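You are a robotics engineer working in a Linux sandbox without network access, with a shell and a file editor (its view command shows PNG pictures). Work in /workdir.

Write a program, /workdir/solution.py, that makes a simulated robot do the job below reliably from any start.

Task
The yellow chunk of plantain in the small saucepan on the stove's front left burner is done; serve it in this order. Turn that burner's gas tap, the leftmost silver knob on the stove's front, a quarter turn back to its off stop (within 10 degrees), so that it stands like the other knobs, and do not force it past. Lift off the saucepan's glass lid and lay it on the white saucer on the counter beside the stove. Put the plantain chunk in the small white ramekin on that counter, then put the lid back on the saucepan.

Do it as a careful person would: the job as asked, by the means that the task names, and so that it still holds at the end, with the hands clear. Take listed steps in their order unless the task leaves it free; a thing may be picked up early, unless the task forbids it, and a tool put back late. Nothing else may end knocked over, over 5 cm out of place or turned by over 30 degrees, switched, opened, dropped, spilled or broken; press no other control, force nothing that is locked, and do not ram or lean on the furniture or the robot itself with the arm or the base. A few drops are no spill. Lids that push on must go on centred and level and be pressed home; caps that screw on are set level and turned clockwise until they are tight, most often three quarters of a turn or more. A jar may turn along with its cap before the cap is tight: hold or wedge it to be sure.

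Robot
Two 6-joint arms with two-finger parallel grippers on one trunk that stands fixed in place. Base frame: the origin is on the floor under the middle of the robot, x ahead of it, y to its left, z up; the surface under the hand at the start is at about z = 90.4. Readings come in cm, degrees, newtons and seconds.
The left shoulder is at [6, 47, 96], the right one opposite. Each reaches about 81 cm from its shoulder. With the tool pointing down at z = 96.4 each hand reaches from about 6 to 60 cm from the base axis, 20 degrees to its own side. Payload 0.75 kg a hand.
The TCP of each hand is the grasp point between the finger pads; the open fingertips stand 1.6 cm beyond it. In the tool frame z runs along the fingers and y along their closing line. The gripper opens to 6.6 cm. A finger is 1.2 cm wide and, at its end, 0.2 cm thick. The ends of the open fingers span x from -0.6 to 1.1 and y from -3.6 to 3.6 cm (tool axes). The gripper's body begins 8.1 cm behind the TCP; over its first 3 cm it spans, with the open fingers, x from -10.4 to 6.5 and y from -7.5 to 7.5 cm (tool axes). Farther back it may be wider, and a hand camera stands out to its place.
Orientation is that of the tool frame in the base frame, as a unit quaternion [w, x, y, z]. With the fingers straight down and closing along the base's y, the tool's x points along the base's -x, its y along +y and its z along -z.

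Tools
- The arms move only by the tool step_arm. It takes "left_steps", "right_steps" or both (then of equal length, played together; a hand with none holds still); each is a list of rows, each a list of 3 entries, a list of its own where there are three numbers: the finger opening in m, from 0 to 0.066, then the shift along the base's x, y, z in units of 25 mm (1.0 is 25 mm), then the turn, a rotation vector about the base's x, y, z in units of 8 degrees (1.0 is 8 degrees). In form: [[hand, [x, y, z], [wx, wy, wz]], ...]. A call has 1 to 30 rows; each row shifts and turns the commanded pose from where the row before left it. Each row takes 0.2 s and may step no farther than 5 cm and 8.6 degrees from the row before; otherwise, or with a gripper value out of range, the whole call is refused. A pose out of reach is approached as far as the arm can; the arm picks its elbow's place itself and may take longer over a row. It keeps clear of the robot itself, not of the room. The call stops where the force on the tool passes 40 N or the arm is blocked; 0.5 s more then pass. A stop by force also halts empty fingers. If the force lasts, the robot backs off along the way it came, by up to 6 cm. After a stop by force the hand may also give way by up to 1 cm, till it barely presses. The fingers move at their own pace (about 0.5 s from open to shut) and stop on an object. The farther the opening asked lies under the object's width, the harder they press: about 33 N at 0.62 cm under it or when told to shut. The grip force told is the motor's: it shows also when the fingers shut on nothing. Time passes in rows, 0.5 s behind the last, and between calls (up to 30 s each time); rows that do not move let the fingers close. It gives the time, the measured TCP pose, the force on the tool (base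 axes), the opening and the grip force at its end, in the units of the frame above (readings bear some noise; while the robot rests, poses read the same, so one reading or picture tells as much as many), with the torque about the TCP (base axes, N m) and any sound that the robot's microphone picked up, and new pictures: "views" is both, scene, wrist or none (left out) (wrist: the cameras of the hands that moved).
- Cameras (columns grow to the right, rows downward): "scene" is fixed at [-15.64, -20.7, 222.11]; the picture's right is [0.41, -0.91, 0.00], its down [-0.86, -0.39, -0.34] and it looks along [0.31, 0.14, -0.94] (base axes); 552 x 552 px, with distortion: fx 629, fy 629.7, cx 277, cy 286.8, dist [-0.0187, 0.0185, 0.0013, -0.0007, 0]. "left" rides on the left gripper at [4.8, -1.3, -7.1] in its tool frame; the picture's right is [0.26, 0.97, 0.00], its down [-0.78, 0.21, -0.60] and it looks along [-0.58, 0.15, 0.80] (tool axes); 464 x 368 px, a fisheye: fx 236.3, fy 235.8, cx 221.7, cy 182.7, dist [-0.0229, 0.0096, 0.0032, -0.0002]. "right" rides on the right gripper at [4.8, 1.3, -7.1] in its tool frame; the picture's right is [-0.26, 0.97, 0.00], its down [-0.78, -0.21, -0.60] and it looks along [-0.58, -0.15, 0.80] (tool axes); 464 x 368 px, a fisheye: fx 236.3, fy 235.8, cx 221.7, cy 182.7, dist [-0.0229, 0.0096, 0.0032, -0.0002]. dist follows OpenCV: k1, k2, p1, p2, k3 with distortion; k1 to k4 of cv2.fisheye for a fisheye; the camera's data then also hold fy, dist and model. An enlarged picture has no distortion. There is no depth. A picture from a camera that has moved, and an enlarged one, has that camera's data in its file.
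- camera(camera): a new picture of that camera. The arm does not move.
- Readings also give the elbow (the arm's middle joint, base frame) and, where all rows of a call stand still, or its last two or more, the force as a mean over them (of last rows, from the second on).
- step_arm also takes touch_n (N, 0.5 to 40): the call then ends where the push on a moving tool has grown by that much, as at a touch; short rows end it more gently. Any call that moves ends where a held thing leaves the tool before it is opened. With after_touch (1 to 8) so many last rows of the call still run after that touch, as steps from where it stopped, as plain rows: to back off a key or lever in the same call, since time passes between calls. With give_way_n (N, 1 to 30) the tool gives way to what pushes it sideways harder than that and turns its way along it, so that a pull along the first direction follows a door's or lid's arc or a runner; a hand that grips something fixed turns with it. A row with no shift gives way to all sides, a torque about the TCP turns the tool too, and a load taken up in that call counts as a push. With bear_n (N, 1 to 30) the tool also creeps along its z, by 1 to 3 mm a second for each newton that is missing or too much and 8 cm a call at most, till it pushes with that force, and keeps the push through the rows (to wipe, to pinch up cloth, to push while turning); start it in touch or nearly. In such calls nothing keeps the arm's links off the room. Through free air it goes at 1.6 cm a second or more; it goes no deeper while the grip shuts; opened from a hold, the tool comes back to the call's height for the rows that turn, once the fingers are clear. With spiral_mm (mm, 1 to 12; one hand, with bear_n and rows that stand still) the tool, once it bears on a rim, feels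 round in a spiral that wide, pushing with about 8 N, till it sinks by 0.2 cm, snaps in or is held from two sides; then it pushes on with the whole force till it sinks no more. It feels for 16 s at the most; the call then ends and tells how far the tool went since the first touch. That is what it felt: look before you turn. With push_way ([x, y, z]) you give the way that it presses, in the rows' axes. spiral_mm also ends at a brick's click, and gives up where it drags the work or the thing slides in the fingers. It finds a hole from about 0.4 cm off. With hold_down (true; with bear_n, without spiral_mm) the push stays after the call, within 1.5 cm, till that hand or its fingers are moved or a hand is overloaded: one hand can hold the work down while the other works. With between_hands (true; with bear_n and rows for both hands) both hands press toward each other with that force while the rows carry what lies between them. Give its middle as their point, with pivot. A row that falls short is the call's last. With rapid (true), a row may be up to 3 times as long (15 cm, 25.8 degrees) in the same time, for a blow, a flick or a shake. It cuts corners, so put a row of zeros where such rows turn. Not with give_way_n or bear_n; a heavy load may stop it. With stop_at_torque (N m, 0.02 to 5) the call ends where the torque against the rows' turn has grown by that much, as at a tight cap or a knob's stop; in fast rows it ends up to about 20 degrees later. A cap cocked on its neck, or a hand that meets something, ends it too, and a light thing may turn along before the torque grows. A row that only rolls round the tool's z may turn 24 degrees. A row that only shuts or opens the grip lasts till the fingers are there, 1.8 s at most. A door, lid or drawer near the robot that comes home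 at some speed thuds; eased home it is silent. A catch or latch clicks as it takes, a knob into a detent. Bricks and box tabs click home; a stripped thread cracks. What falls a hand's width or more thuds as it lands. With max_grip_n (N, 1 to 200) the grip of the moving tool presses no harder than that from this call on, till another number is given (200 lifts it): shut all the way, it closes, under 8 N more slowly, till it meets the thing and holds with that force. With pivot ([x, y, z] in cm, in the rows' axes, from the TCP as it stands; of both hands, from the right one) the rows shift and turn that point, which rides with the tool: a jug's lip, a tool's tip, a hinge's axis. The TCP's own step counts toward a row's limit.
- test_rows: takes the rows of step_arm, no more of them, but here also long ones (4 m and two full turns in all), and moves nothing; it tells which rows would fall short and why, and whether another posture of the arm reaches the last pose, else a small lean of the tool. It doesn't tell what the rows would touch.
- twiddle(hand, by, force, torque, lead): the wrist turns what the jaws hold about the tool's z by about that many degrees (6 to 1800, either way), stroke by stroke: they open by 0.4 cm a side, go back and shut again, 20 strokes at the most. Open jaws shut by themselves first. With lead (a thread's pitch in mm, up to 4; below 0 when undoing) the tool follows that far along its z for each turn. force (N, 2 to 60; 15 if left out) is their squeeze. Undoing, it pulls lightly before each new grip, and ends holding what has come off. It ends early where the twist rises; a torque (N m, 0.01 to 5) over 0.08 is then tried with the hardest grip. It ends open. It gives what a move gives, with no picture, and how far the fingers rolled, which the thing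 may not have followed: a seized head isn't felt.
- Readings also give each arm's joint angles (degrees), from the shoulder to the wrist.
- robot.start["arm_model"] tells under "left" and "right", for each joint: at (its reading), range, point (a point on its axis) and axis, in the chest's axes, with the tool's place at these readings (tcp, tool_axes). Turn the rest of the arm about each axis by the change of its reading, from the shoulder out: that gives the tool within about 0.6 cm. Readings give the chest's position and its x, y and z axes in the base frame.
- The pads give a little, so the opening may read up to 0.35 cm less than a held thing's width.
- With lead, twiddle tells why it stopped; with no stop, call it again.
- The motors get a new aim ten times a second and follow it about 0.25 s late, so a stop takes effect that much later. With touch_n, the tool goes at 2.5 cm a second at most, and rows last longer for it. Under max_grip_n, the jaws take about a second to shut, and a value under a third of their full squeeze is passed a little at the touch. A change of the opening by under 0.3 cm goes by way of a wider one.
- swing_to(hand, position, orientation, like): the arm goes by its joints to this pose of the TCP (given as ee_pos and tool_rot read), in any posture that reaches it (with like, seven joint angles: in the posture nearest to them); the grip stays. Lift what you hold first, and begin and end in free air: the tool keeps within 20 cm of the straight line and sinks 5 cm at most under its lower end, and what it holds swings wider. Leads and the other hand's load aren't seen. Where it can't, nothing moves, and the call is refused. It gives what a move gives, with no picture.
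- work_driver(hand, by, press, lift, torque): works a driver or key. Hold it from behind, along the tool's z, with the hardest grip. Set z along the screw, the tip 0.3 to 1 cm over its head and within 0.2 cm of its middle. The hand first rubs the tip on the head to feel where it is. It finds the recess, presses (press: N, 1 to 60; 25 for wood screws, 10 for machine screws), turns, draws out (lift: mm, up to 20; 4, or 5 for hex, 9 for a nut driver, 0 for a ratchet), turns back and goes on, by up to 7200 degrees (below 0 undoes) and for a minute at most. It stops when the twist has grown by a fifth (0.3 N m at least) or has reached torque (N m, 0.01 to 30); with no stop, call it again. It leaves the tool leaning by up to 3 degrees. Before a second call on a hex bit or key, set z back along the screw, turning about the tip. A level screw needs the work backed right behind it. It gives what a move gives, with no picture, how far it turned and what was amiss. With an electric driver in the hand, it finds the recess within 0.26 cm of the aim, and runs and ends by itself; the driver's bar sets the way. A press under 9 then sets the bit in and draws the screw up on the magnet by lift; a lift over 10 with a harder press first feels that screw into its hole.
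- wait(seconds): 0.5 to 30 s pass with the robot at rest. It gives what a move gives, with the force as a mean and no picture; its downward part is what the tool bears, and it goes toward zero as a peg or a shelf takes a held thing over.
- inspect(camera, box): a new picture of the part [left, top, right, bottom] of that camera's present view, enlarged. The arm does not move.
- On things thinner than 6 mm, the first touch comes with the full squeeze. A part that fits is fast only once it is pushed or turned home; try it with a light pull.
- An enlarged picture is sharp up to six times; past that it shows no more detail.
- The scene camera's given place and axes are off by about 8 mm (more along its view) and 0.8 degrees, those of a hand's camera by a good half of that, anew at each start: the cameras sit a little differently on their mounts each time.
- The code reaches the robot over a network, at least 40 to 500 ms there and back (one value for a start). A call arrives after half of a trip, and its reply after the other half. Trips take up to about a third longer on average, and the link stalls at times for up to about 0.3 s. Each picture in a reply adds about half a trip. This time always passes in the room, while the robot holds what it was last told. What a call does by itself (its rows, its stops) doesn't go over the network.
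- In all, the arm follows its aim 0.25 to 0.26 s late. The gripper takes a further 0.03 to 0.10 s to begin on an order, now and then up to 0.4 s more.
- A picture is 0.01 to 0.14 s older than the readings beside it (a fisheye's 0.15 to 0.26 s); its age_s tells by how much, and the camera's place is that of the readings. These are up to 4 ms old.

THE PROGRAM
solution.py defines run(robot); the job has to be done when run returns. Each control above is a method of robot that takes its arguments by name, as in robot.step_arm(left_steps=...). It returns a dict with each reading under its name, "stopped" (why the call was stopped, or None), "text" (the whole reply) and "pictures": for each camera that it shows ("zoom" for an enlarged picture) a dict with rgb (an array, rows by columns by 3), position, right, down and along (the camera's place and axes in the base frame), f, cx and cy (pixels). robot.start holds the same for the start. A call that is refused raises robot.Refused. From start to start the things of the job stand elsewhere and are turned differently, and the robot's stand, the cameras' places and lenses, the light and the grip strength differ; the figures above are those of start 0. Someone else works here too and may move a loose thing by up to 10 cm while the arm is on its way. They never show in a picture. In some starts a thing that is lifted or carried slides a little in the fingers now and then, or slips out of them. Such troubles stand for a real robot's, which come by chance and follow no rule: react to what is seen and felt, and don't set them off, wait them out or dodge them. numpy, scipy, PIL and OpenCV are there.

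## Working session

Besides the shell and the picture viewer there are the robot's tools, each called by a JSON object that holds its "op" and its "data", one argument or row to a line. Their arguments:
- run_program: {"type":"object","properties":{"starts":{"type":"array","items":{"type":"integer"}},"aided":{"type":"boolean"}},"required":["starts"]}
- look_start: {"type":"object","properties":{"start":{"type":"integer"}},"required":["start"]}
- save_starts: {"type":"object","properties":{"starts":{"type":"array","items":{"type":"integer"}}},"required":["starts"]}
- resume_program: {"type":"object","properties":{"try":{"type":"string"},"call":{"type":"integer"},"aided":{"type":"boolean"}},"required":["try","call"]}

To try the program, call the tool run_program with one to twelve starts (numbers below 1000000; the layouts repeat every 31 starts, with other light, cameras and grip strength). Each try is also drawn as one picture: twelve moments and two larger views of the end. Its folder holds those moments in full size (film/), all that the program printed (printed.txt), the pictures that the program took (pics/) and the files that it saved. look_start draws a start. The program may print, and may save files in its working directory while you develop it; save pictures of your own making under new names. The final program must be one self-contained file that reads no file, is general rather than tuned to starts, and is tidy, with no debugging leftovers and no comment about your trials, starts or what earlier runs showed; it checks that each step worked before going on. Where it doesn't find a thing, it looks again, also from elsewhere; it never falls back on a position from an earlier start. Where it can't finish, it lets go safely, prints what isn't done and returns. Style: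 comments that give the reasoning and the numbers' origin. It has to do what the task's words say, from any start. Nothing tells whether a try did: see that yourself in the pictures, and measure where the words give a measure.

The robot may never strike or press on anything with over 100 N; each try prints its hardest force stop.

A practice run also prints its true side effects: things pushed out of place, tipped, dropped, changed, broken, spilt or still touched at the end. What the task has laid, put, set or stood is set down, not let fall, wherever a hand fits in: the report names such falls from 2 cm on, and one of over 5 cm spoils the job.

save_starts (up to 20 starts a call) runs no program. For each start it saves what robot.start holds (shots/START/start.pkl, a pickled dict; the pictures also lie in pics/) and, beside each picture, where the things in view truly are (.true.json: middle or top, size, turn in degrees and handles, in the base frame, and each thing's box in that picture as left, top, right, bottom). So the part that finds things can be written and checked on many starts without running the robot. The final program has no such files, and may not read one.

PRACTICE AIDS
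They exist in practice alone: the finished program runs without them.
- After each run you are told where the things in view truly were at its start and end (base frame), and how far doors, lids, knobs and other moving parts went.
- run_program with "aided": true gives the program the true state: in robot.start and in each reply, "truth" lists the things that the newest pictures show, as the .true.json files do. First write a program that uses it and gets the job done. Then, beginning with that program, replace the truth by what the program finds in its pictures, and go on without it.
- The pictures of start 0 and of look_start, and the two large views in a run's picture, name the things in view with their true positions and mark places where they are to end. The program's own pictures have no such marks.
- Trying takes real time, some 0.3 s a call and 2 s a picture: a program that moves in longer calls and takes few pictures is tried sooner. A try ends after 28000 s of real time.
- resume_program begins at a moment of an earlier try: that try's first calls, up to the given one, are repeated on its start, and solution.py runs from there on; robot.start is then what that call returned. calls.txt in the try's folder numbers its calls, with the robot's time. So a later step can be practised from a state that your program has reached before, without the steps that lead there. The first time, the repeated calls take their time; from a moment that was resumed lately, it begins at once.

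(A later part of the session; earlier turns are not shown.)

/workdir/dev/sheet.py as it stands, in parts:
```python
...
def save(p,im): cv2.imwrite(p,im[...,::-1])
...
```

{"op": "run_program", "data": {
  "starts": [1017,1019,1020,1022,1023,1025,1026,1028,1029,1030]
}}

```text
start 1017: the program ran to its end; ended at 352 s after 222 calls; force stops 0; side effects: none; picture: runs/039_start1017/film.png
truly, at the start (base frame, cm): front left burner knob middle [28.1, -17.4, 85.4], turned to 90.0 degrees (shut 0.0, open 160.0); saucepan lid middle [43.5, -20.8, 103.0], turned -90.0 degrees; saucer middle [54.8, 8.3, 90.9], turned 71.0 degrees; fried plantain chunk middle [43.5, -20.8, 95.3], turned -90.0 degrees; ramekin middle [35.0, 7.7, 92.5], turned -124.0 degrees; saucepan middle [41.1, -26.7, 97.5], turned -112.0 degrees; back left burner knob middle [28.1, -24.9, 85.4], turned to 0.0 degrees (shut 0.0, open 160.0); spark button middle [28.5, -11.0, 85.1], slid to -0.0 (shut 0.0, open 0.4); oven knob middle [28.1, -35.0, 85.4], turned to 0.0 degrees (shut 0.0, open 210.0); stew pot lid middle [47.5, -49.0, 104.3], turned -90.0 degrees; stew pot middle [47.5, -49.0, 97.7], turned -30.0 degrees; back right burner knob middle [28.1, -44.8, 85.4], turned to 0.0 degrees (shut 0.0, open 160.0); tall pot lid middle [68.5, -21.8, 108.0], turned -90.0 degrees; tall pot middle [68.5, -21.8, 99.6], turned -70.0 degrees; front right burner knob middle [28.1, -52.6, 85.4], turned to 0.0 degrees (shut 0.0, open 160.0)
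truly, at the end (base frame, cm): front left burner knob middle [28.1, -17.4, 85.4], turned to -0.0 degrees (shut 0.0, open 160.0); saucepan lid middle [43.5, -20.7, 103.0], turned -91.0 degrees; saucer middle [54.8, 8.4, 90.9], turned 71.0 degrees; fried plantain chunk middle [35.7, 8.9, 92.1], turned -61.0 degrees; ramekin middle [35.0, 7.7, 92.5], turned -124.0 degrees; saucepan middle [41.1, -26.7, 97.5], turned -112.0 degrees; back left burner knob middle [28.1, -24.9, 85.4], turned to 0.0 degrees (shut 0.0, open 160.0); spark button middle [28.5, -11.0, 85.1], slid to -0.0 (shut 0.0, open 0.4); oven knob middle [28.1, -35.0, 85.4], turned to 0.0 degrees (shut 0.0, open 210.0); stew pot lid middle [47.5, -49.0, 104.3], turned -90.0 degrees; stew pot middle [47.5, -49.0, 97.7], turned -30.0 degrees; back right burner knob middle [28.1, -44.8, 85.4], turned to 0.0 degrees (shut 0.0, open 160.0); gas valve middle [20.0, -60.8, 116.8], turned to -0.0 degrees (shut 0.0, open 90.0); tall pot lid middle [68.5, -21.8, 108.0], turned -90.0 degrees; tall pot middle [68.5, -21.8, 99.6], turned -70.0 degrees
truly, parts that move: front left burner knob turns from 0 (shut) to 160 (open) degrees: 90 at the start, -0 to 90 on the way, -0 at the end; back left burner knob turns from 0 (shut) to 160 (open) degrees: 0 at the start, 0 to 0 on the way, 0 at the end; spark button slides from 0 (shut) to 4 (open) mm: -0 at the start, -0 to -0 on the way, -0 at the end; oven knob turns from 0 (shut) to 210 (open) degrees: 0 at the start, 0 to 0 on the way, 0 at the end; back right burner knob turns from 0 (shut) to 160 (open) degrees: 0 at the start, 0 to 0 on the way, 0 at the end; front right burner knob turns from 0 (shut) to 160 (open) degrees: 0 at the start, 0 to 0 on the way, 0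 at the end; oven door turns from 0 (shut) to 88 (open) degrees: -0 at the start, -0 to -0 on the way, -0 at the end; hood fan turns from 0 (shut) to 360 (open) degrees: 0 at the start, 0 to 0 on the way, 0 at the end

start 1019: the program ran to its end; ended at 326 s after 222 calls; force stops 0; side effects: none; picture: runs/039_start1019/film.png
truly, at the start (base frame, cm): front left burner knob middle [28.1, -17.4, 85.4], turned to 90.0 degrees (shut 0.0, open 160.0); saucepan lid middle [43.5, -20.8, 103.0], turned -90.0 degrees; saucer middle [54.4, 6.1, 90.9], turned 176.0 degrees; fried plantain chunk middle [43.5, -20.8, 95.3], turned -90.0 degrees; ramekin middle [34.7, 2.5, 92.5], turned -5.0 degrees; saucepan middle [41.1, -26.7, 97.5], turned -112.0 degrees; stew pot lid middle [47.5, -49.0, 104.3], turned -90.0 degrees; back left burner knob middle [28.1, -24.9, 85.4], turned to 0.0 degrees (shut 0.0, open 160.0); oven knob middle [28.1, -35.0, 85.4], turned to 0.0 degrees (shut 0.0, open 210.0); stew pot middle [47.5, -49.0, 97.7], turned -30.0 degrees; back right burner knob middle [28.1, -44.8, 85.4], turned to 0.0 degrees (shut 0.0, open 160.0); spark button middle [28.5, -11.0, 85.1], slid to -0.0 (shut 0.0, open 0.4); front right burner knob middle [28.1, -52.6, 85.4], turned to 0.0 degrees (shut 0.0, open 160.0); tall pot lid middle [68.5, -21.8, 108.0], turned -90.0 degrees; tall pot middle [68.5, -21.8, 99.6], turned -70.0 degrees
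truly, at the end (base frame, cm): front left burner knob middle [28.1, -17.4, 85.4], turned to -0.0 degrees (shut 0.0, open 160.0); saucepan lid middle [43.6, -20.7, 103.0], turned -89.0 degrees; saucer middle [54.5, 6.2, 90.9], turned 177.0 degrees; fried plantain chunk middle [34.8, 3.0, 92.1], turned -59.0 degrees; ramekin middle [34.7, 2.5, 92.5], turned -5.0 degrees; saucepan middle [41.1, -26.7, 97.5], turned -112.0 degrees; stew pot lid middle [47.5, -49.0, 104.3], turned -90.0 degrees; back left burner knob middle [28.1, -24.9, 85.4], turned to 0.0 degrees (shut 0.0, open 160.0); oven knob middle [28.1, -35.0, 85.4], turned to 0.0 degrees (shut 0.0, open 210.0); stew pot middle [47.5, -49.0, 97.7], turned -30.0 degrees; gas valve middle [20.0, -60.8, 116.8], turned to -0.0 degrees (shut 0.0, open 90.0); back right burner knob middle [28.1, -44.8, 85.4], turned to 0.0 degrees (shut 0.0, open 160.0); spark button middle [28.5, -11.0, 85.1], slid to -0.0 (shut 0.0, open 0.4); tall pot lid middle [68.5, -21.8, 108.0], turned -90.0 degrees; front right burner knob middle [28.1, -52.6, 85.4], turned to 0.0 degrees (shut 0.0, open 160.0); tall pot middle [68.5, -21.8, 99.6], turned -70.0 degrees
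truly, parts that move: front left burner knob turns from 0 (shut) to 160 (open) degrees: 90 at the start, -0 to 90 on the way, -0 at the end; back left burner knob turns from 0 (shut) to 160 (open) degrees: 0 at the start, 0 to 0 on the way, 0 at the end; oven knob turns from 0 (shut) to 210 (open) degrees: 0 at the start, 0 to 0 on the way, 0 at the end; back right burner knob turns from 0 (shut) to 160 (open) degrees: 0 at the start, 0 to 0 on the way, 0 at the end; spark button slides from 0 (shut) to 4 (open) mm: -0 at the start, -0 to -0 on the way, -0 at the end; front right burner knob turns from 0 (shut) to 160 (open) degrees: 0 at the start, 0 to 0 on the way, 0 at the end; oven door turns from 0 (shut) to 88 (open) degrees: -0 at the start, -0 to -0 on the way, -0 at the end; hood fan turns from 0 (shut) to 360 (open) degrees: 0 at the start, 0 to 0 on the way, 0 at the end

start 1020: the program ran to its end; ended at 199 s after 148 calls; force stops 0; side effects: none; picture: runs/039_start1020/film.png
truly, at the start (base frame, cm): front left burner knob middle [28.1, -37.4, 85.4], turned to 90.0 degrees (shut 0.0, open 160.0); saucepan lid middle [43.5, -40.8, 103.0], turned -90.0 degrees; saucer middle [57.1, -6.5, 90.9], turned -23.0 degrees; fried plantain chunk middle [43.5, -40.8, 95.3], turned -90.0 degrees; ramekin middle [35.6, -13.1, 92.5], turned 126.0 degrees; saucepan middle [41.1, -46.7, 97.5], turned -112.0 degrees; spark button middle [28.5, -31.0, 85.1], slid to -0.0 (shut 0.0, open 0.4); back left burner knob middle [28.1, -44.9, 85.4], turned to 0.0 degrees (shut 0.0, open 160.0); oven knob middle [28.1, -55.0, 85.4], turned to 0.0 degrees (shut 0.0, open 210.0)
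truly, at the end (base frame, cm): front left burner knob middle [28.1, -37.4, 85.4], turned to -0.0 degrees (shut 0.0, open 160.0); saucepan lid middle [43.5, -40.8, 103.0], turned -90.0 degrees; saucer middle [57.1, -6.5, 90.9], turned -23.0 degrees; fried plantain chunk middle [35.4, -12.9, 92.1], turned -51.0 degrees; ramekin middle [35.6, -13.1, 92.5], turned 126.0 degrees; saucepan middle [41.1, -46.7, 97.5], turned -112.0 degrees; spark button middle [28.5, -31.0, 85.1], slid to -0.0 (shut 0.0, open 0.4); back left burner knob middle [28.1, -44.9, 85.4], turned to 0.0 degrees (shut 0.0, open 160.0); oven knob middle [28.1, -55.0, 85.4], turned to 0.0 degrees (shut 0.0, open 210.0)
truly, parts that move: front left burner knob turns from 0 (shut) to 160 (open) degrees: 90 at the start, -0 to 90 on the way, -0 at the end; spark button slides from 0 (shut) to 4 (open) mm: -0 at the start, -0 to -0 on the way, -0 at the end; back left burner knob turns from 0 (shut) to 160 (open) degrees: 0 at the start, 0 to 0 on the way, 0 at the end; oven knob turns from 0 (shut) to 210 (open) degrees: 0 at the start, 0 to 0 on the way, 0 at the end; back right burner knob turns from 0 (shut) to 160 (open) degrees: 0 at the start, 0 to 0 on the way, 0 at the end; front right burner knob turns from 0 (shut) to 160 (open) degrees: 0 at the start, 0 to 0 on the way, 0 at the end; oven door turns from 0 (shut) to 88 (open) degrees: -0 at the start, -0 to -0 on the way, -0 at the end; hood fan turns from 0 (shut) to 360 (open) degrees: 0 at the start, 0 to 0 on the way, 0 at the end

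start 1022: the program ran to its end; ended at 242 s after 148 calls; force stops 0; side effects: none; picture: runs/039_start1022/film.png
truly, at the start (base frame, cm): front left burner knob middle [33.1, -32.4, 85.4], turned to 90.0 degrees (shut 0.0, open 160.0); saucepan lid middle [48.5, -35.8, 103.0], turned -90.0 degrees; saucer middle [61.0, -9.8, 90.9], turned -42.0 degrees; fried plantain chunk middle [48.5, -35.8, 95.3], turned -90.0 degrees; ramekin middle [41.6, -5.4, 92.5], turned -81.0 degrees; saucepan middle [46.1, -41.7, 97.5], turned -112.0 degrees; back left burner knob middle [33.1, -39.9, 85.4], turned to 0.0 degrees (shut 0.0, open 160.0); oven knob middle [33.1, -50.0, 85.4], turned to 0.0 degrees (shut 0.0, open 210.0); spark button middle [33.5, -26.0, 85.1], slid to -0.0 (shut 0.0, open 0.4); stew pot lid middle [52.5, -64.0, 104.3], turned -90.0 degrees; back right burner knob middle [33.1, -59.8, 85.4], turned to 0.0 degrees (shut 0.0, open 160.0); stew pot middle [52.5, -64.0, 97.7], turned -30.0 degrees; tall pot lid middle [73.5, -36.8, 108.0], turned -90.0 degrees; front right burner knob middle [33.1, -67.6, 85.4], turned to 0.0 degrees (shut 0.0, open 160.0)
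truly, at the end (base frame, cm): front left burner knob middle [33.1, -32.4, 85.4], turned to -0.0 degrees (shut 0.0, open 160.0); saucepan lid middle [48.5, -35.8, 103.0], turned -89.0 degrees; saucer middle [61.0, -9.9, 90.9], turned -43.0 degrees; fried plantain chunk middle [41.8, -5.2, 92.1], turned -55.0 degrees; ramekin middle [41.6, -5.4, 92.5], turned -81.0 degrees; saucepan middle [46.1, -41.7, 97.5], turned -112.0 degrees; back left burner knob middle [33.1, -39.9, 85.4], turned to 0.0 degrees (shut 0.0, open 160.0); oven knob middle [33.1, -50.0, 85.4], turned to 0.0 degrees (shut 0.0, open 210.0); spark button middle [33.5, -26.0, 85.1], slid to -0.0 (shut 0.0, open 0.4); stew pot lid middle [52.5, -64.0, 104.3], turned -90.0 degrees; back right burner knob middle [33.1, -59.8, 85.4], turned to 0.0 degrees (shut 0.0, open 160.0); stew pot middle [52.5, -64.0, 97.7], turned -30.0 degrees; tall pot lid middle [73.5, -36.8, 108.0], turned -90.0 degrees; front right burner knob middle [33.1, -67.6, 85.4], turned to 0.0 degrees (shut 0.0, open 160.0)
truly, parts that move: front left burner knob turns from 0 (shut) to 160 (open) degrees: 90 at the start, -0 to 90 on the way, -0 at the end; back left burner knob turns from 0 (shut) to 160 (open) degrees: 0 at the start, 0 to 0 on the way, 0 at the end; oven knob turns from 0 (shut) to 210 (open) degrees: 0 at the start, 0 to 0 on the way, 0 at the end; spark button slides from 0 (shut) to 4 (open) mm: -0 at the start, -0 to -0 on the way, -0 at the end; back right burner knob turns from 0 (shut) to 160 (open) degrees: 0 at the start, 0 to 0 on the way, 0 at the end; front right burner knob turns from 0 (shut) to 160 (open) degrees: 0 at the start, 0 to 0 on the way, 0 at the end; oven door turns from 0 (shut)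 to 88 (open) degrees: -0 at the start, -0 to -0 on the way, -0 at the end; hood fan turns from 0 (shut) to 360 (open) degrees: 0 at the start, 0 to 0 on the way, 0 at the end

start 1023: the program ran to its end; ended at 201 s after 147 calls; force stops 0; side effects: none; picture: runs/039_start1023/film.png
truly, at the start (base frame, cm): front left burner knob middle [28.1, -27.4, 85.4], turned to 90.0 degrees (shut 0.0, open 160.0); saucepan lid middle [43.5, -30.8, 103.0], turned -90.0 degrees; saucer middle [54.6, -3.6, 90.9], turned 97.0 degrees; fried plantain chunk middle [43.5, -30.8, 95.3], turned -90.0 degrees; ramekin middle [36.9, -1.3, 92.5], turned 55.0 degrees; saucepan middle [41.1, -36.7, 97.5], turned -112.0 degrees; stew pot lid middle [47.5, -59.0, 104.3], turned -90.0 degrees; oven knob middle [28.1, -45.0, 85.4], turned to 0.0 degrees (shut 0.0, open 210.0); stew pot middle [47.5, -59.0, 97.7], turned -30.0 degrees; back left burner knob middle [28.1, -34.9, 85.4], turned to 0.0 degrees (shut 0.0, open 160.0); back right burner knob middle [28.1, -54.8, 85.4], turned to 0.0 degrees (shut 0.0, open 160.0); front right burner knob middle [28.1, -62.6, 85.4], turned to 0.0 degrees (shut 0.0, open 160.0); spark button middle [28.5, -21.0, 85.1], slid to -0.0 (shut 0.0, open 0.4); tall pot lid middle [68.5, -31.8, 108.0], turned -90.0 degrees; tall pot middle [68.5, -31.8, 99.6], turned -70.0 degrees
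truly, at the end (base frame, cm): front left burner knob middle [28.1, -27.4, 85.4], turned to -0.0 degrees (shut 0.0, open 160.0); saucepan lid middle [43.6, -30.8, 103.0], turned -90.0 degrees; saucer middle [54.7, -3.6, 90.9], turned 97.0 degrees; fried plantain chunk middle [37.1, -1.2, 92.1], turned -58.0 degrees; ramekin middle [36.9, -1.3, 92.5], turned 55.0 degrees; saucepan middle [41.1, -36.7, 97.5], turned -112.0 degrees; stew pot lid middle [47.5, -59.0, 104.3], turned -90.0 degrees; oven knob middle [28.1, -45.0, 85.4], turned to 0.0 degrees (shut 0.0, open 210.0); stew pot middle [47.5, -59.0, 97.7], turned -30.0 degrees; back left burner knob middle [28.1, -34.9, 85.4], turned to 0.0 degrees (shut 0.0, open 160.0); back right burner knob middle [28.1, -54.8, 85.4], turned to 0.0 degrees (shut 0.0, open 160.0); front right burner knob middle [28.1, -62.6, 85.4], turned to 0.0 degrees (shut 0.0, open 160.0); spark button middle [28.5, -21.0, 85.1], slid to -0.0 (shut 0.0, open 0.4); tall pot lid middle [68.5, -31.8, 108.0], turned -90.0 degrees
truly, parts that move: front left burner knob turns from 0 (shut) to 160 (open) degrees: 90 at the start, -0 to 90 on the way, -0 at the end; oven knob turns from 0 (shut) to 210 (open) degrees: 0 at the start, 0 to 0 on the way, 0 at the end; back left burner knob turns from 0 (shut) to 160 (open) degrees: 0 at the start, 0 to 0 on the way, 0 at the end; back right burner knob turns from 0 (shut) to 160 (open) degrees: 0 at the start, 0 to 0 on the way, 0 at the end; front right burner knob turns from 0 (shut) to 160 (open) degrees: 0 at the start, 0 to 0 on the way, 0 at the end; spark button slides from 0 (shut) to 4 (open) mm: -0 at the start, -0 to -0 on the way, -0 at the end; oven door turns from 0 (shut) to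 88 (open) degrees: -0 at the start, -0 to -0 on the way, -0 at the end

start 1025: the program ran to its end; ended at 353 s after 221 calls; force stops 0; side effects: none; picture: runs/039_start1025/film.png
truly, at the start (base frame, cm): front left burner knob middle [28.1, -17.4, 85.4], turned to 90.0 degrees (shut 0.0, open 160.0); saucepan lid middle [43.5, -20.8, 103.0], turned -90.0 degrees; saucer middle [52.6, 11.2, 90.9], turned -111.0 degrees; fried plantain chunk middle [43.5, -20.8, 95.3], turned -90.0 degrees; ramekin middle [33.9, 5.6, 92.5], turned 96.0 degrees; saucepan middle [41.1, -26.7, 97.5], turned -112.0 degrees; back left burner knob middle [28.1, -24.9, 85.4], turned to 0.0 degrees (shut 0.0, open 160.0); oven knob middle [28.1, -35.0, 85.4], turned to 0.0 degrees (shut 0.0, open 210.0); spark button middle [28.5, -11.0, 85.1], slid to -0.0 (shut 0.0, open 0.4); stew pot lid middle [47.5, -49.0, 104.3], turned -90.0 degrees; gas valve middle [20.0, -60.8, 116.8], turned to -0.0 degrees (shut 0.0, open 90.0); back right burner knob middle [28.1, -44.8, 85.4], turned to 0.0 degrees (shut 0.0, open 160.0); stew pot middle [47.5, -49.0, 97.7], turned -30.0 degrees; tall pot lid middle [68.5, -21.8, 108.0], turned -90.0 degrees; front right burner knob middle [28.1, -52.6, 85.4], turned to 0.0 degrees (shut 0.0, open 160.0)
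truly, at the end (base frame, cm): front left burner knob middle [28.1, -17.4, 85.4], turned to -0.0 degrees (shut 0.0, open 160.0); saucepan lid middle [43.4, -20.8, 103.0], turned -91.0 degrees; saucer middle [52.6, 11.1, 90.9], turned -111.0 degrees; fried plantain chunk middle [34.4, 6.7, 92.1], turned -63.0 degrees; ramekin middle [33.9, 5.6, 92.5], turned 96.0 degrees; saucepan middle [41.1, -26.7, 97.5], turned -112.0 degrees; back left burner knob middle [28.1, -24.9, 85.4], turned to 0.0 degrees (shut 0.0, open 160.0); oven knob middle [28.1, -35.0, 85.4], turned to 0.0 degrees (shut 0.0, open 210.0); spark button middle [28.5, -11.0, 85.1], slid to -0.0 (shut 0.0, open 0.4); stew pot lid middle [47.5, -49.0, 104.3], turned -90.0 degrees; gas valve middle [20.0, -60.8, 116.8], turned to -0.0 degrees (shut 0.0, open 90.0); back right burner knob middle [28.1, -44.8, 85.4], turned to 0.0 degrees (shut 0.0, open 160.0); stew pot middle [47.5, -49.0, 97.7], turned -30.0 degrees; tall pot lid middle [68.5, -21.8, 108.0], turned -90.0 degrees; front right burner knob middle [28.1, -52.6, 85.4], turned to 0.0 degrees (shut 0.0, open 160.0)
truly, parts that move: front left burner knob turns from 0 (shut) to 160 (open) degrees: 90 at the start, -0 to 90 on the way, -0 at the end; back left burner knob turns from 0 (shut) to 160 (open) degrees: 0 at the start, 0 to 0 on the way, 0 at the end; oven knob turns from 0 (shut) to 210 (open) degrees: 0 at the start, 0 to 0 on the way, 0 at the end; spark button slides from 0 (shut) to 4 (open) mm: -0 at the start, -0 to -0 on the way, -0 at the end; gas valve turns from 0 (shut) to 90 (open) degrees: -0 at the start, -0 to -0 on the way, -0 at the end; back right burner knob turns from 0 (shut) to 160 (open) degrees: 0 at the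 start, 0 to 0 on the way, 0 at the end; front right burner knob turns from 0 (shut) to 160 (open) degrees: 0 at the start, 0 to 0 on the way, 0 at the end; oven door turns from 0 (shut) to 88 (open) degrees: -0 at the start, -0 to -0 on the way, -0 at the end

start 1026: the program ran to its end; ended at 311 s after 218 calls; force stops 0; side effects: none; picture: runs/039_start1026/film.png
truly, at the start (base frame, cm): front left burner knob middle [28.1, -17.4, 85.4], turned to 90.0 degrees (shut 0.0, open 160.0); saucepan lid middle [43.5, -20.8, 103.0], turned -90.0 degrees; saucer middle [56.4, 12.4, 90.9], turned 141.0 degrees; fried plantain chunk middle [43.5, -20.8, 95.3], turned -90.0 degrees; ramekin middle [38.5, 7.6, 92.5], turned -172.0 degrees; saucepan middle [41.1, -26.7, 97.5], turned -112.0 degrees; back left burner knob middle [28.1, -24.9, 85.4], turned to 0.0 degrees (shut 0.0, open 160.0); spark button middle [28.5, -11.0, 85.1], slid to -0.0 (shut 0.0, open 0.4); oven knob middle [28.1, -35.0, 85.4], turned to 0.0 degrees (shut 0.0, open 210.0); stew pot lid middle [47.5, -49.0, 104.3], turned -90.0 degrees; stew pot middle [47.5, -49.0, 97.7], turned -30.0 degrees; back right burner knob middle [28.1, -44.8, 85.4], turned to 0.0 degrees (shut 0.0, open 160.0); tall pot lid middle [68.5, -21.8, 108.0], turned -90.0 degrees; gas valve middle [20.0, -60.8, 116.8], turned to -0.0 degrees (shut 0.0, open 90.0); tall pot middle [68.5, -21.8, 99.6], turned -70.0 degrees; front right burner knob middle [28.1, -52.6, 85.4], turned to 0.0 degrees (shut 0.0, open 160.0)
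truly, at the end (base frame, cm): front left burner knob middle [28.1, -17.4, 85.4], turned to -0.0 degrees (shut 0.0, open 160.0); saucepan lid middle [43.4, -20.9, 103.0], turned -91.0 degrees; saucer middle [56.4, 12.3, 90.9], turned 141.0 degrees; fried plantain chunk middle [39.2, 9.0, 92.1], turned -65.0 degrees; ramekin middle [38.5, 7.6, 92.5], turned -172.0 degrees; saucepan middle [41.1, -26.7, 97.5], turned -112.0 degrees; back left burner knob middle [28.1, -24.9, 85.4], turned to 0.0 degrees (shut 0.0, open 160.0); spark button middle [28.5, -11.0, 85.1], slid to -0.0 (shut 0.0, open 0.4); oven knob middle [28.1, -35.0, 85.4], turned to 0.0 degrees (shut 0.0, open 210.0); stew pot lid middle [47.5, -49.0, 104.3], turned -90.0 degrees; stew pot middle [47.5, -49.0, 97.7], turned -30.0 degrees; back right burner knob middle [28.1, -44.8, 85.4], turned to 0.0 degrees (shut 0.0, open 160.0); gas valve middle [20.0, -60.8, 116.8], turned to -0.0 degrees (shut 0.0, open 90.0); tall pot lid middle [68.5, -21.8, 108.0], turned -90.0 degrees; tall pot middle [68.5, -21.8, 99.6], turned -70.0 degrees
truly, parts that move: front left burner knob turns from 0 (shut) to 160 (open) degrees: 90 at the start, -0 to 90 on the way, -0 at the end; back left burner knob turns from 0 (shut) to 160 (open) degrees: 0 at the start, 0 to 0 on the way, 0 at the end; spark button slides from 0 (shut) to 4 (open) mm: -0 at the start, -0 to -0 on the way, -0 at the end; oven knob turns from 0 (shut) to 210 (open) degrees: 0 at the start, 0 to 0 on the way, 0 at the end; back right burner knob turns from 0 (shut) to 160 (open) degrees: 0 at the start, 0 to 0 on the way, 0 at the end; gas valve turns from 0 (shut) to 90 (open) degrees: -0 at the start, -0 to -0 on the way, -0 at the end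; front right burner knob turns from 0 (shut) to 160 (open) degrees: 0 at the start, 0 to 0 on the way, 0 at the end; oven door turns from 0 (shut) to 88 (open) degrees: -0 at the start, -0 to -0 on the way, -0 at the end

start 1028: the program ran to its end; ended at 418 s after 226 calls; force stops 0; side effects: none; picture: runs/039_start1028/film.png
truly, at the start (base frame, cm): front left burner knob middle [38.1, -17.4, 85.4], turned to 90.0 degrees (shut 0.0, open 160.0); saucepan lid middle [53.5, -20.8, 103.0], turned -90.0 degrees; saucer middle [63.7, 13.2, 90.9], turned 0.0 degrees; fried plantain chunk middle [53.5, -20.8, 95.3], turned -90.0 degrees; ramekin middle [45.5, 6.1, 92.5], turned 96.0 degrees; saucepan middle [51.1, -26.7, 97.5], turned -112.0 degrees; back left burner knob middle [38.1, -24.9, 85.4], turned to 0.0 degrees (shut 0.0, open 160.0); spark button middle [38.5, -11.0, 85.1], slid to -0.0 (shut 0.0, open 0.4); oven knob middle [38.1, -35.0, 85.4], turned to 0.0 degrees (shut 0.0, open 210.0); gas valve middle [30.0, -60.8, 116.8], turned to -0.0 degrees (shut 0.0, open 90.0); back right burner knob middle [38.1, -44.8, 85.4], turned to 0.0 degrees (shut 0.0, open 160.0); stew pot lid middle [57.5, -49.0, 104.3], turned -90.0 degrees
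truly, at the end (base frame, cm): front left burner knob middle [38.1, -17.4, 85.4], turned to -0.0 degrees (shut 0.0, open 160.0); saucepan lid middle [53.5, -20.6, 103.0], turned -92.0 degrees; saucer middle [63.6, 13.1, 90.9], turned 0.0 degrees; fried plantain chunk middle [45.9, 6.6, 92.1], turned -64.0 degrees; ramekin middle [45.4, 6.0, 92.5], turned 97.0 degrees; saucepan middle [51.1, -26.7, 97.5], turned -112.0 degrees; back left burner knob middle [38.1, -24.9, 85.4], turned to 0.0 degrees (shut 0.0, open 160.0); gas valve middle [30.0, -60.8, 116.8], turned to -0.0 degrees (shut 0.0, open 90.0); spark button middle [38.5, -11.0, 85.1], slid to -0.0 (shut 0.0, open 0.4); oven knob middle [38.1, -35.0, 85.4], turned to 0.0 degrees (shut 0.0, open 210.0); back right burner knob middle [38.1, -44.8, 85.4], turned to 0.0 degrees (shut 0.0, open 160.0); stew pot lid middle [57.5, -49.0, 104.3], turned -90.0 degrees
truly, parts that move: front left burner knob turns from 0 (shut) to 160 (open) degrees: 90 at the start, -0 to 90 on the way, -0 at the end; back left burner knob turns from 0 (shut) to 160 (open) degrees: 0 at the start, 0 to 0 on the way, 0 at the end; spark button slides from 0 (shut) to 4 (open) mm: -0 at the start, -0 to -0 on the way, -0 at the end; oven knob turns from 0 (shut) to 210 (open) degrees: 0 at the start, 0 to 0 on the way, 0 at the end; gas valve turns from 0 (shut) to 90 (open) degrees: -0 at the start, -0 to -0 on the way, -0 at the end; back right burner knob turns from 0 (shut) to 160 (open) degrees: 0 at the start, 0 to 0 on the way, 0 at the end; front right burner knob turns from 0 (shut) to 160 (open) degrees: 0 at the start, 0 to 0 on the way, 0 at the end; oven door turns from 0 (shut) to 88 (open) degrees: -0 at the start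, -0 to -0 on the way, -0 at the end

start 1029: the program ran to its end; ended at 339 s after 228 calls; force stops 0; side effects: none; picture: runs/039_start1029/film.png
truly, at the start (base frame, cm): front left burner knob middle [33.1, -22.4, 85.4], turned to 90.0 degrees (shut 0.0, open 160.0); saucepan lid middle [48.5, -25.8, 103.0], turned -90.0 degrees; saucer middle [60.8, 9.2, 90.9], turned 21.0 degrees; fried plantain chunk middle [48.5, -25.8, 95.3], turned -90.0 degrees; ramekin middle [42.1, -2.3, 92.5], turned 177.0 degrees; saucepan middle [46.1, -31.7, 97.5], turned -112.0 degrees; back left burner knob middle [33.1, -29.9, 85.4], turned to 0.0 degrees (shut 0.0, open 160.0); oven knob middle [33.1, -40.0, 85.4], turned to 0.0 degrees (shut 0.0, open 210.0); gas valve middle [25.0, -65.8, 116.8], turned to -0.0 degrees (shut 0.0, open 90.0); spark button middle [33.5, -16.0, 85.1], slid to -0.0 (shut 0.0, open 0.4); stew pot lid middle [52.5, -54.0, 104.3], turned -90.0 degrees; back right burner knob middle [33.1, -49.8, 85.4], turned to 0.0 degrees (shut 0.0, open 160.0); stew pot middle [52.5, -54.0, 97.7], turned -30.0 degrees; front right burner knob middle [33.1, -57.6, 85.4], turned to 0.0 degrees (shut 0.0, open 160.0)
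truly, at the end (base frame, cm): front left burner knob middle [33.1, -22.4, 85.4], turned to -0.0 degrees (shut 0.0, open 160.0); saucepan lid middle [48.5, -25.7, 103.0], turned -90.0 degrees; saucer middle [60.8, 9.2, 90.9], turned 21.0 degrees; fried plantain chunk middle [42.5, -1.6, 92.1], turned -66.0 degrees; ramekin middle [42.1, -2.3, 92.5], turned 177.0 degrees; saucepan middle [46.1, -31.7, 97.5], turned -112.0 degrees; back left burner knob middle [33.1, -29.9, 85.4], turned to 0.0 degrees (shut 0.0, open 160.0); oven knob middle [33.1, -40.0, 85.4], turned to 0.0 degrees (shut 0.0, open 210.0); gas valve middle [25.0, -65.8, 116.8], turned to -0.0 degrees (shut 0.0, open 90.0); spark button middle [33.5, -16.0, 85.1], slid to -0.0 (shut 0.0, open 0.4); stew pot lid middle [52.5, -54.0, 104.3], turned -90.0 degrees; back right burner knob middle [33.1, -49.8, 85.4], turned to 0.0 degrees (shut 0.0, open 160.0); stew pot middle [52.5, -54.0, 97.7], turned -30.0 degrees; front right burner knob middle [33.1, -57.6, 85.4], turned to 0.0 degrees (shut 0.0, open 160.0)
truly, parts that move: front left burner knob turns from 0 (shut) to 160 (open) degrees: 90 at the start, -0 to 90 on the way, -0 at the end; back left burner knob turns from 0 (shut) to 160 (open) degrees: 0 at the start, 0 to 0 on the way, 0 at the end; oven knob turns from 0 (shut) to 210 (open) degrees: 0 at the start, 0 to 0 on the way, 0 at the end; gas valve turns from 0 (shut) to 90 (open) degrees: -0 at the start, -0 to -0 on the way, -0 at the end; spark button slides from 0 (shut) to 4 (open) mm: -0 at the start, -0 to -0 on the way, -0 at the end; back right burner knob turns from 0 (shut) to 160 (open) degrees: 0 at the start, 0 to 0 on the way, 0 at the end; front right burner knob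 turns from 0 (shut) to 160 (open) degrees: 0 at the start, 0 to 0 on the way, 0 at the end; oven door turns from 0 (shut) to 88 (open) degrees: -0 at the start, -0 to -0 on the way, -0 at the end

start 1030: the program ran to its end; ended at 235 s after 145 calls; force stops 0; side effects: none; picture: runs/039_start1030/film.png
truly, at the start (base frame, cm): front left burner knob middle [28.1, -27.4, 85.4], turned to 90.0 degrees (shut 0.0, open 160.0); saucepan lid middle [43.5, -30.8, 103.0], turned -90.0 degrees; saucer middle [56.5, -7.0, 90.9], turned -135.0 degrees; fried plantain chunk middle [43.5, -30.8, 95.3], turned -90.0 degrees; ramekin middle [36.1, -1.3, 92.5], turned -155.0 degrees; saucepan middle [41.1, -36.7, 97.5], turned -112.0 degrees; stew pot lid middle [47.5, -59.0, 104.3], turned -90.0 degrees; back left burner knob middle [28.1, -34.9, 85.4], turned to 0.0 degrees (shut 0.0, open 160.0); oven knob middle [28.1, -45.0, 85.4], turned to 0.0 degrees (shut 0.0, open 210.0); stew pot middle [47.5, -59.0, 97.7], turned -30.0 degrees; back right burner knob middle [28.1, -54.8, 85.4], turned to 0.0 degrees (shut 0.0, open 160.0); spark button middle [28.5, -21.0, 85.1], slid to -0.0 (shut 0.0, open 0.4); front right burner knob middle [28.1, -62.6, 85.4], turned to 0.0 degrees (shut 0.0, open 160.0); tall pot lid middle [68.5, -31.8, 108.0], turned -90.0 degrees; tall pot middle [68.5, -31.8, 99.6], turned -70.0 degrees
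truly, at the end (base frame, cm): front left burner knob middle [28.1, -27.4, 85.4], turned to -0.0 degrees (shut 0.0, open 160.0); saucepan lid middle [43.3, -30.7, 103.0], turned -91.0 degrees; saucer middle [56.5, -6.9, 90.9], turned -135.0 degrees; fried plantain chunk middle [36.2, -1.0, 92.1], turned -59.0 degrees; ramekin middle [36.1, -1.3, 92.5], turned -155.0 degrees; saucepan middle [41.1, -36.7, 97.5], turned -112.0 degrees; stew pot lid middle [47.5, -59.0, 104.3], turned -90.0 degrees; back left burner knob middle [28.1, -34.9, 85.4], turned to 0.0 degrees (shut 0.0, open 160.0); oven knob middle [28.1, -45.0, 85.4], turned to 0.0 degrees (shut 0.0, open 210.0); stew pot middle [47.5, -59.0, 97.7], turned -30.0 degrees; back right burner knob middle [28.1, -54.8, 85.4], turned to 0.0 degrees (shut 0.0, open 160.0); spark button middle [28.5, -21.0, 85.1], slid to -0.0 (shut 0.0, open 0.4); front right burner knob middle [28.1, -62.6, 85.4], turned to 0.0 degrees (shut 0.0, open 160.0); tall pot lid middle [68.5, -31.8, 108.0], turned -90.0 degrees; tall pot middle [68.5, -31.8, 99.6], turned -70.0 degrees
truly, parts that move: front left burner knob turns from 0 (shut) to 160 (open) degrees: 90 at the start, -0 to 90 on the way, -0 at the end; back left burner knob turns from 0 (shut) to 160 (open) degrees: 0 at the start, 0 to 0 on the way, 0 at the end; oven knob turns from 0 (shut) to 210 (open) degrees: 0 at the start, 0 to 0 on the way, 0 at the end; back right burner knob turns from 0 (shut) to 160 (open) degrees: 0 at the start, 0 to 0 on the way, 0 at the end; spark button slides from 0 (shut) to 4 (open) mm: -0 at the start, -0 to -0 on the way, -0 at the end; front right burner knob turns from 0 (shut) to 160 (open) degrees: 0 at the start, 0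 to 0 on the way, 0 at the end; oven door turns from 0 (shut) to 88 (open) degrees: -0 at the start, -0 to -0 on the way, -0 at the end; hood fan turns from 0 (shut) to 360 (open) degrees: 0 at the start, 0 to 0 on the way, 0 at the end
```

```bash
cd /workdir && md5sum solution.py runs/039_*/solution.py | cut -c1-32 | sort | uniq -c; cat runs/039_*/printed.txt | wc -c; python3 - <<'E'
import glob,os
from PIL import Image, ImageDraw
runs=sorted(glob.glob('runs/039_*'))
S=340
sheet=Image.new('RGB',(5*S,2*S))
for i,r in enumerate(runs):
    f=sorted(glob.glob(r+'/film/*.png'))[8]
    im=Image.open(f).convert('RGB'); w,h=im.size
    im=im.crop(((w-h)//2,0,(w+h)//2,h)).resize((S,S),Image.LANCZOS)
    ImageDraw.Draw(im).text((4,4),r[-4:]+' '+os.path.basename(f),fill=(255,255,0))
    sheet.paste(im,((i%5)*S,(i//5)*S))
sheet.save('dev/saucer_step_039.png')
E
```

```text
     11 6619e3aa031c151c2710782fd2106931
0
```

View /workdir/dev/saucer_step_039.png

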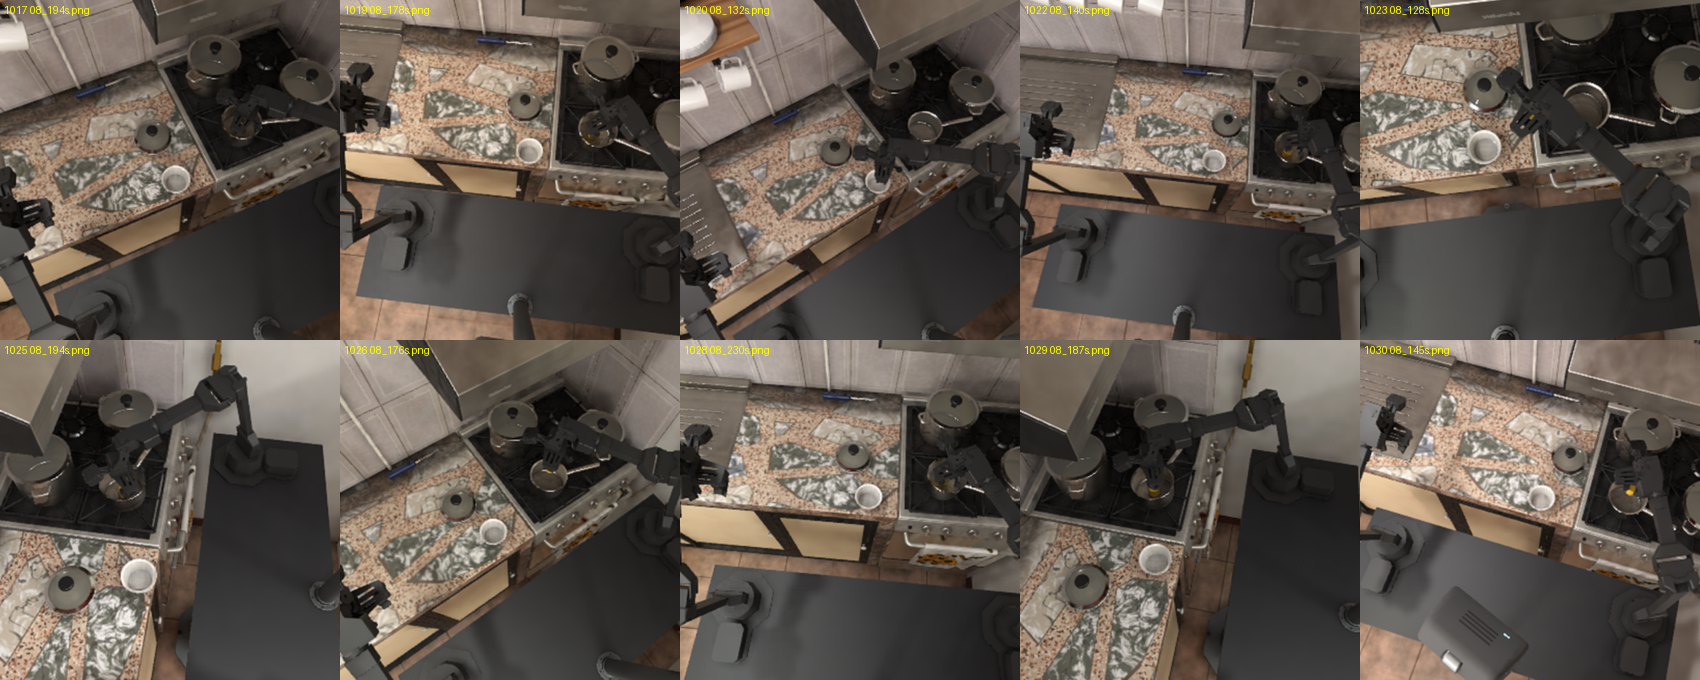

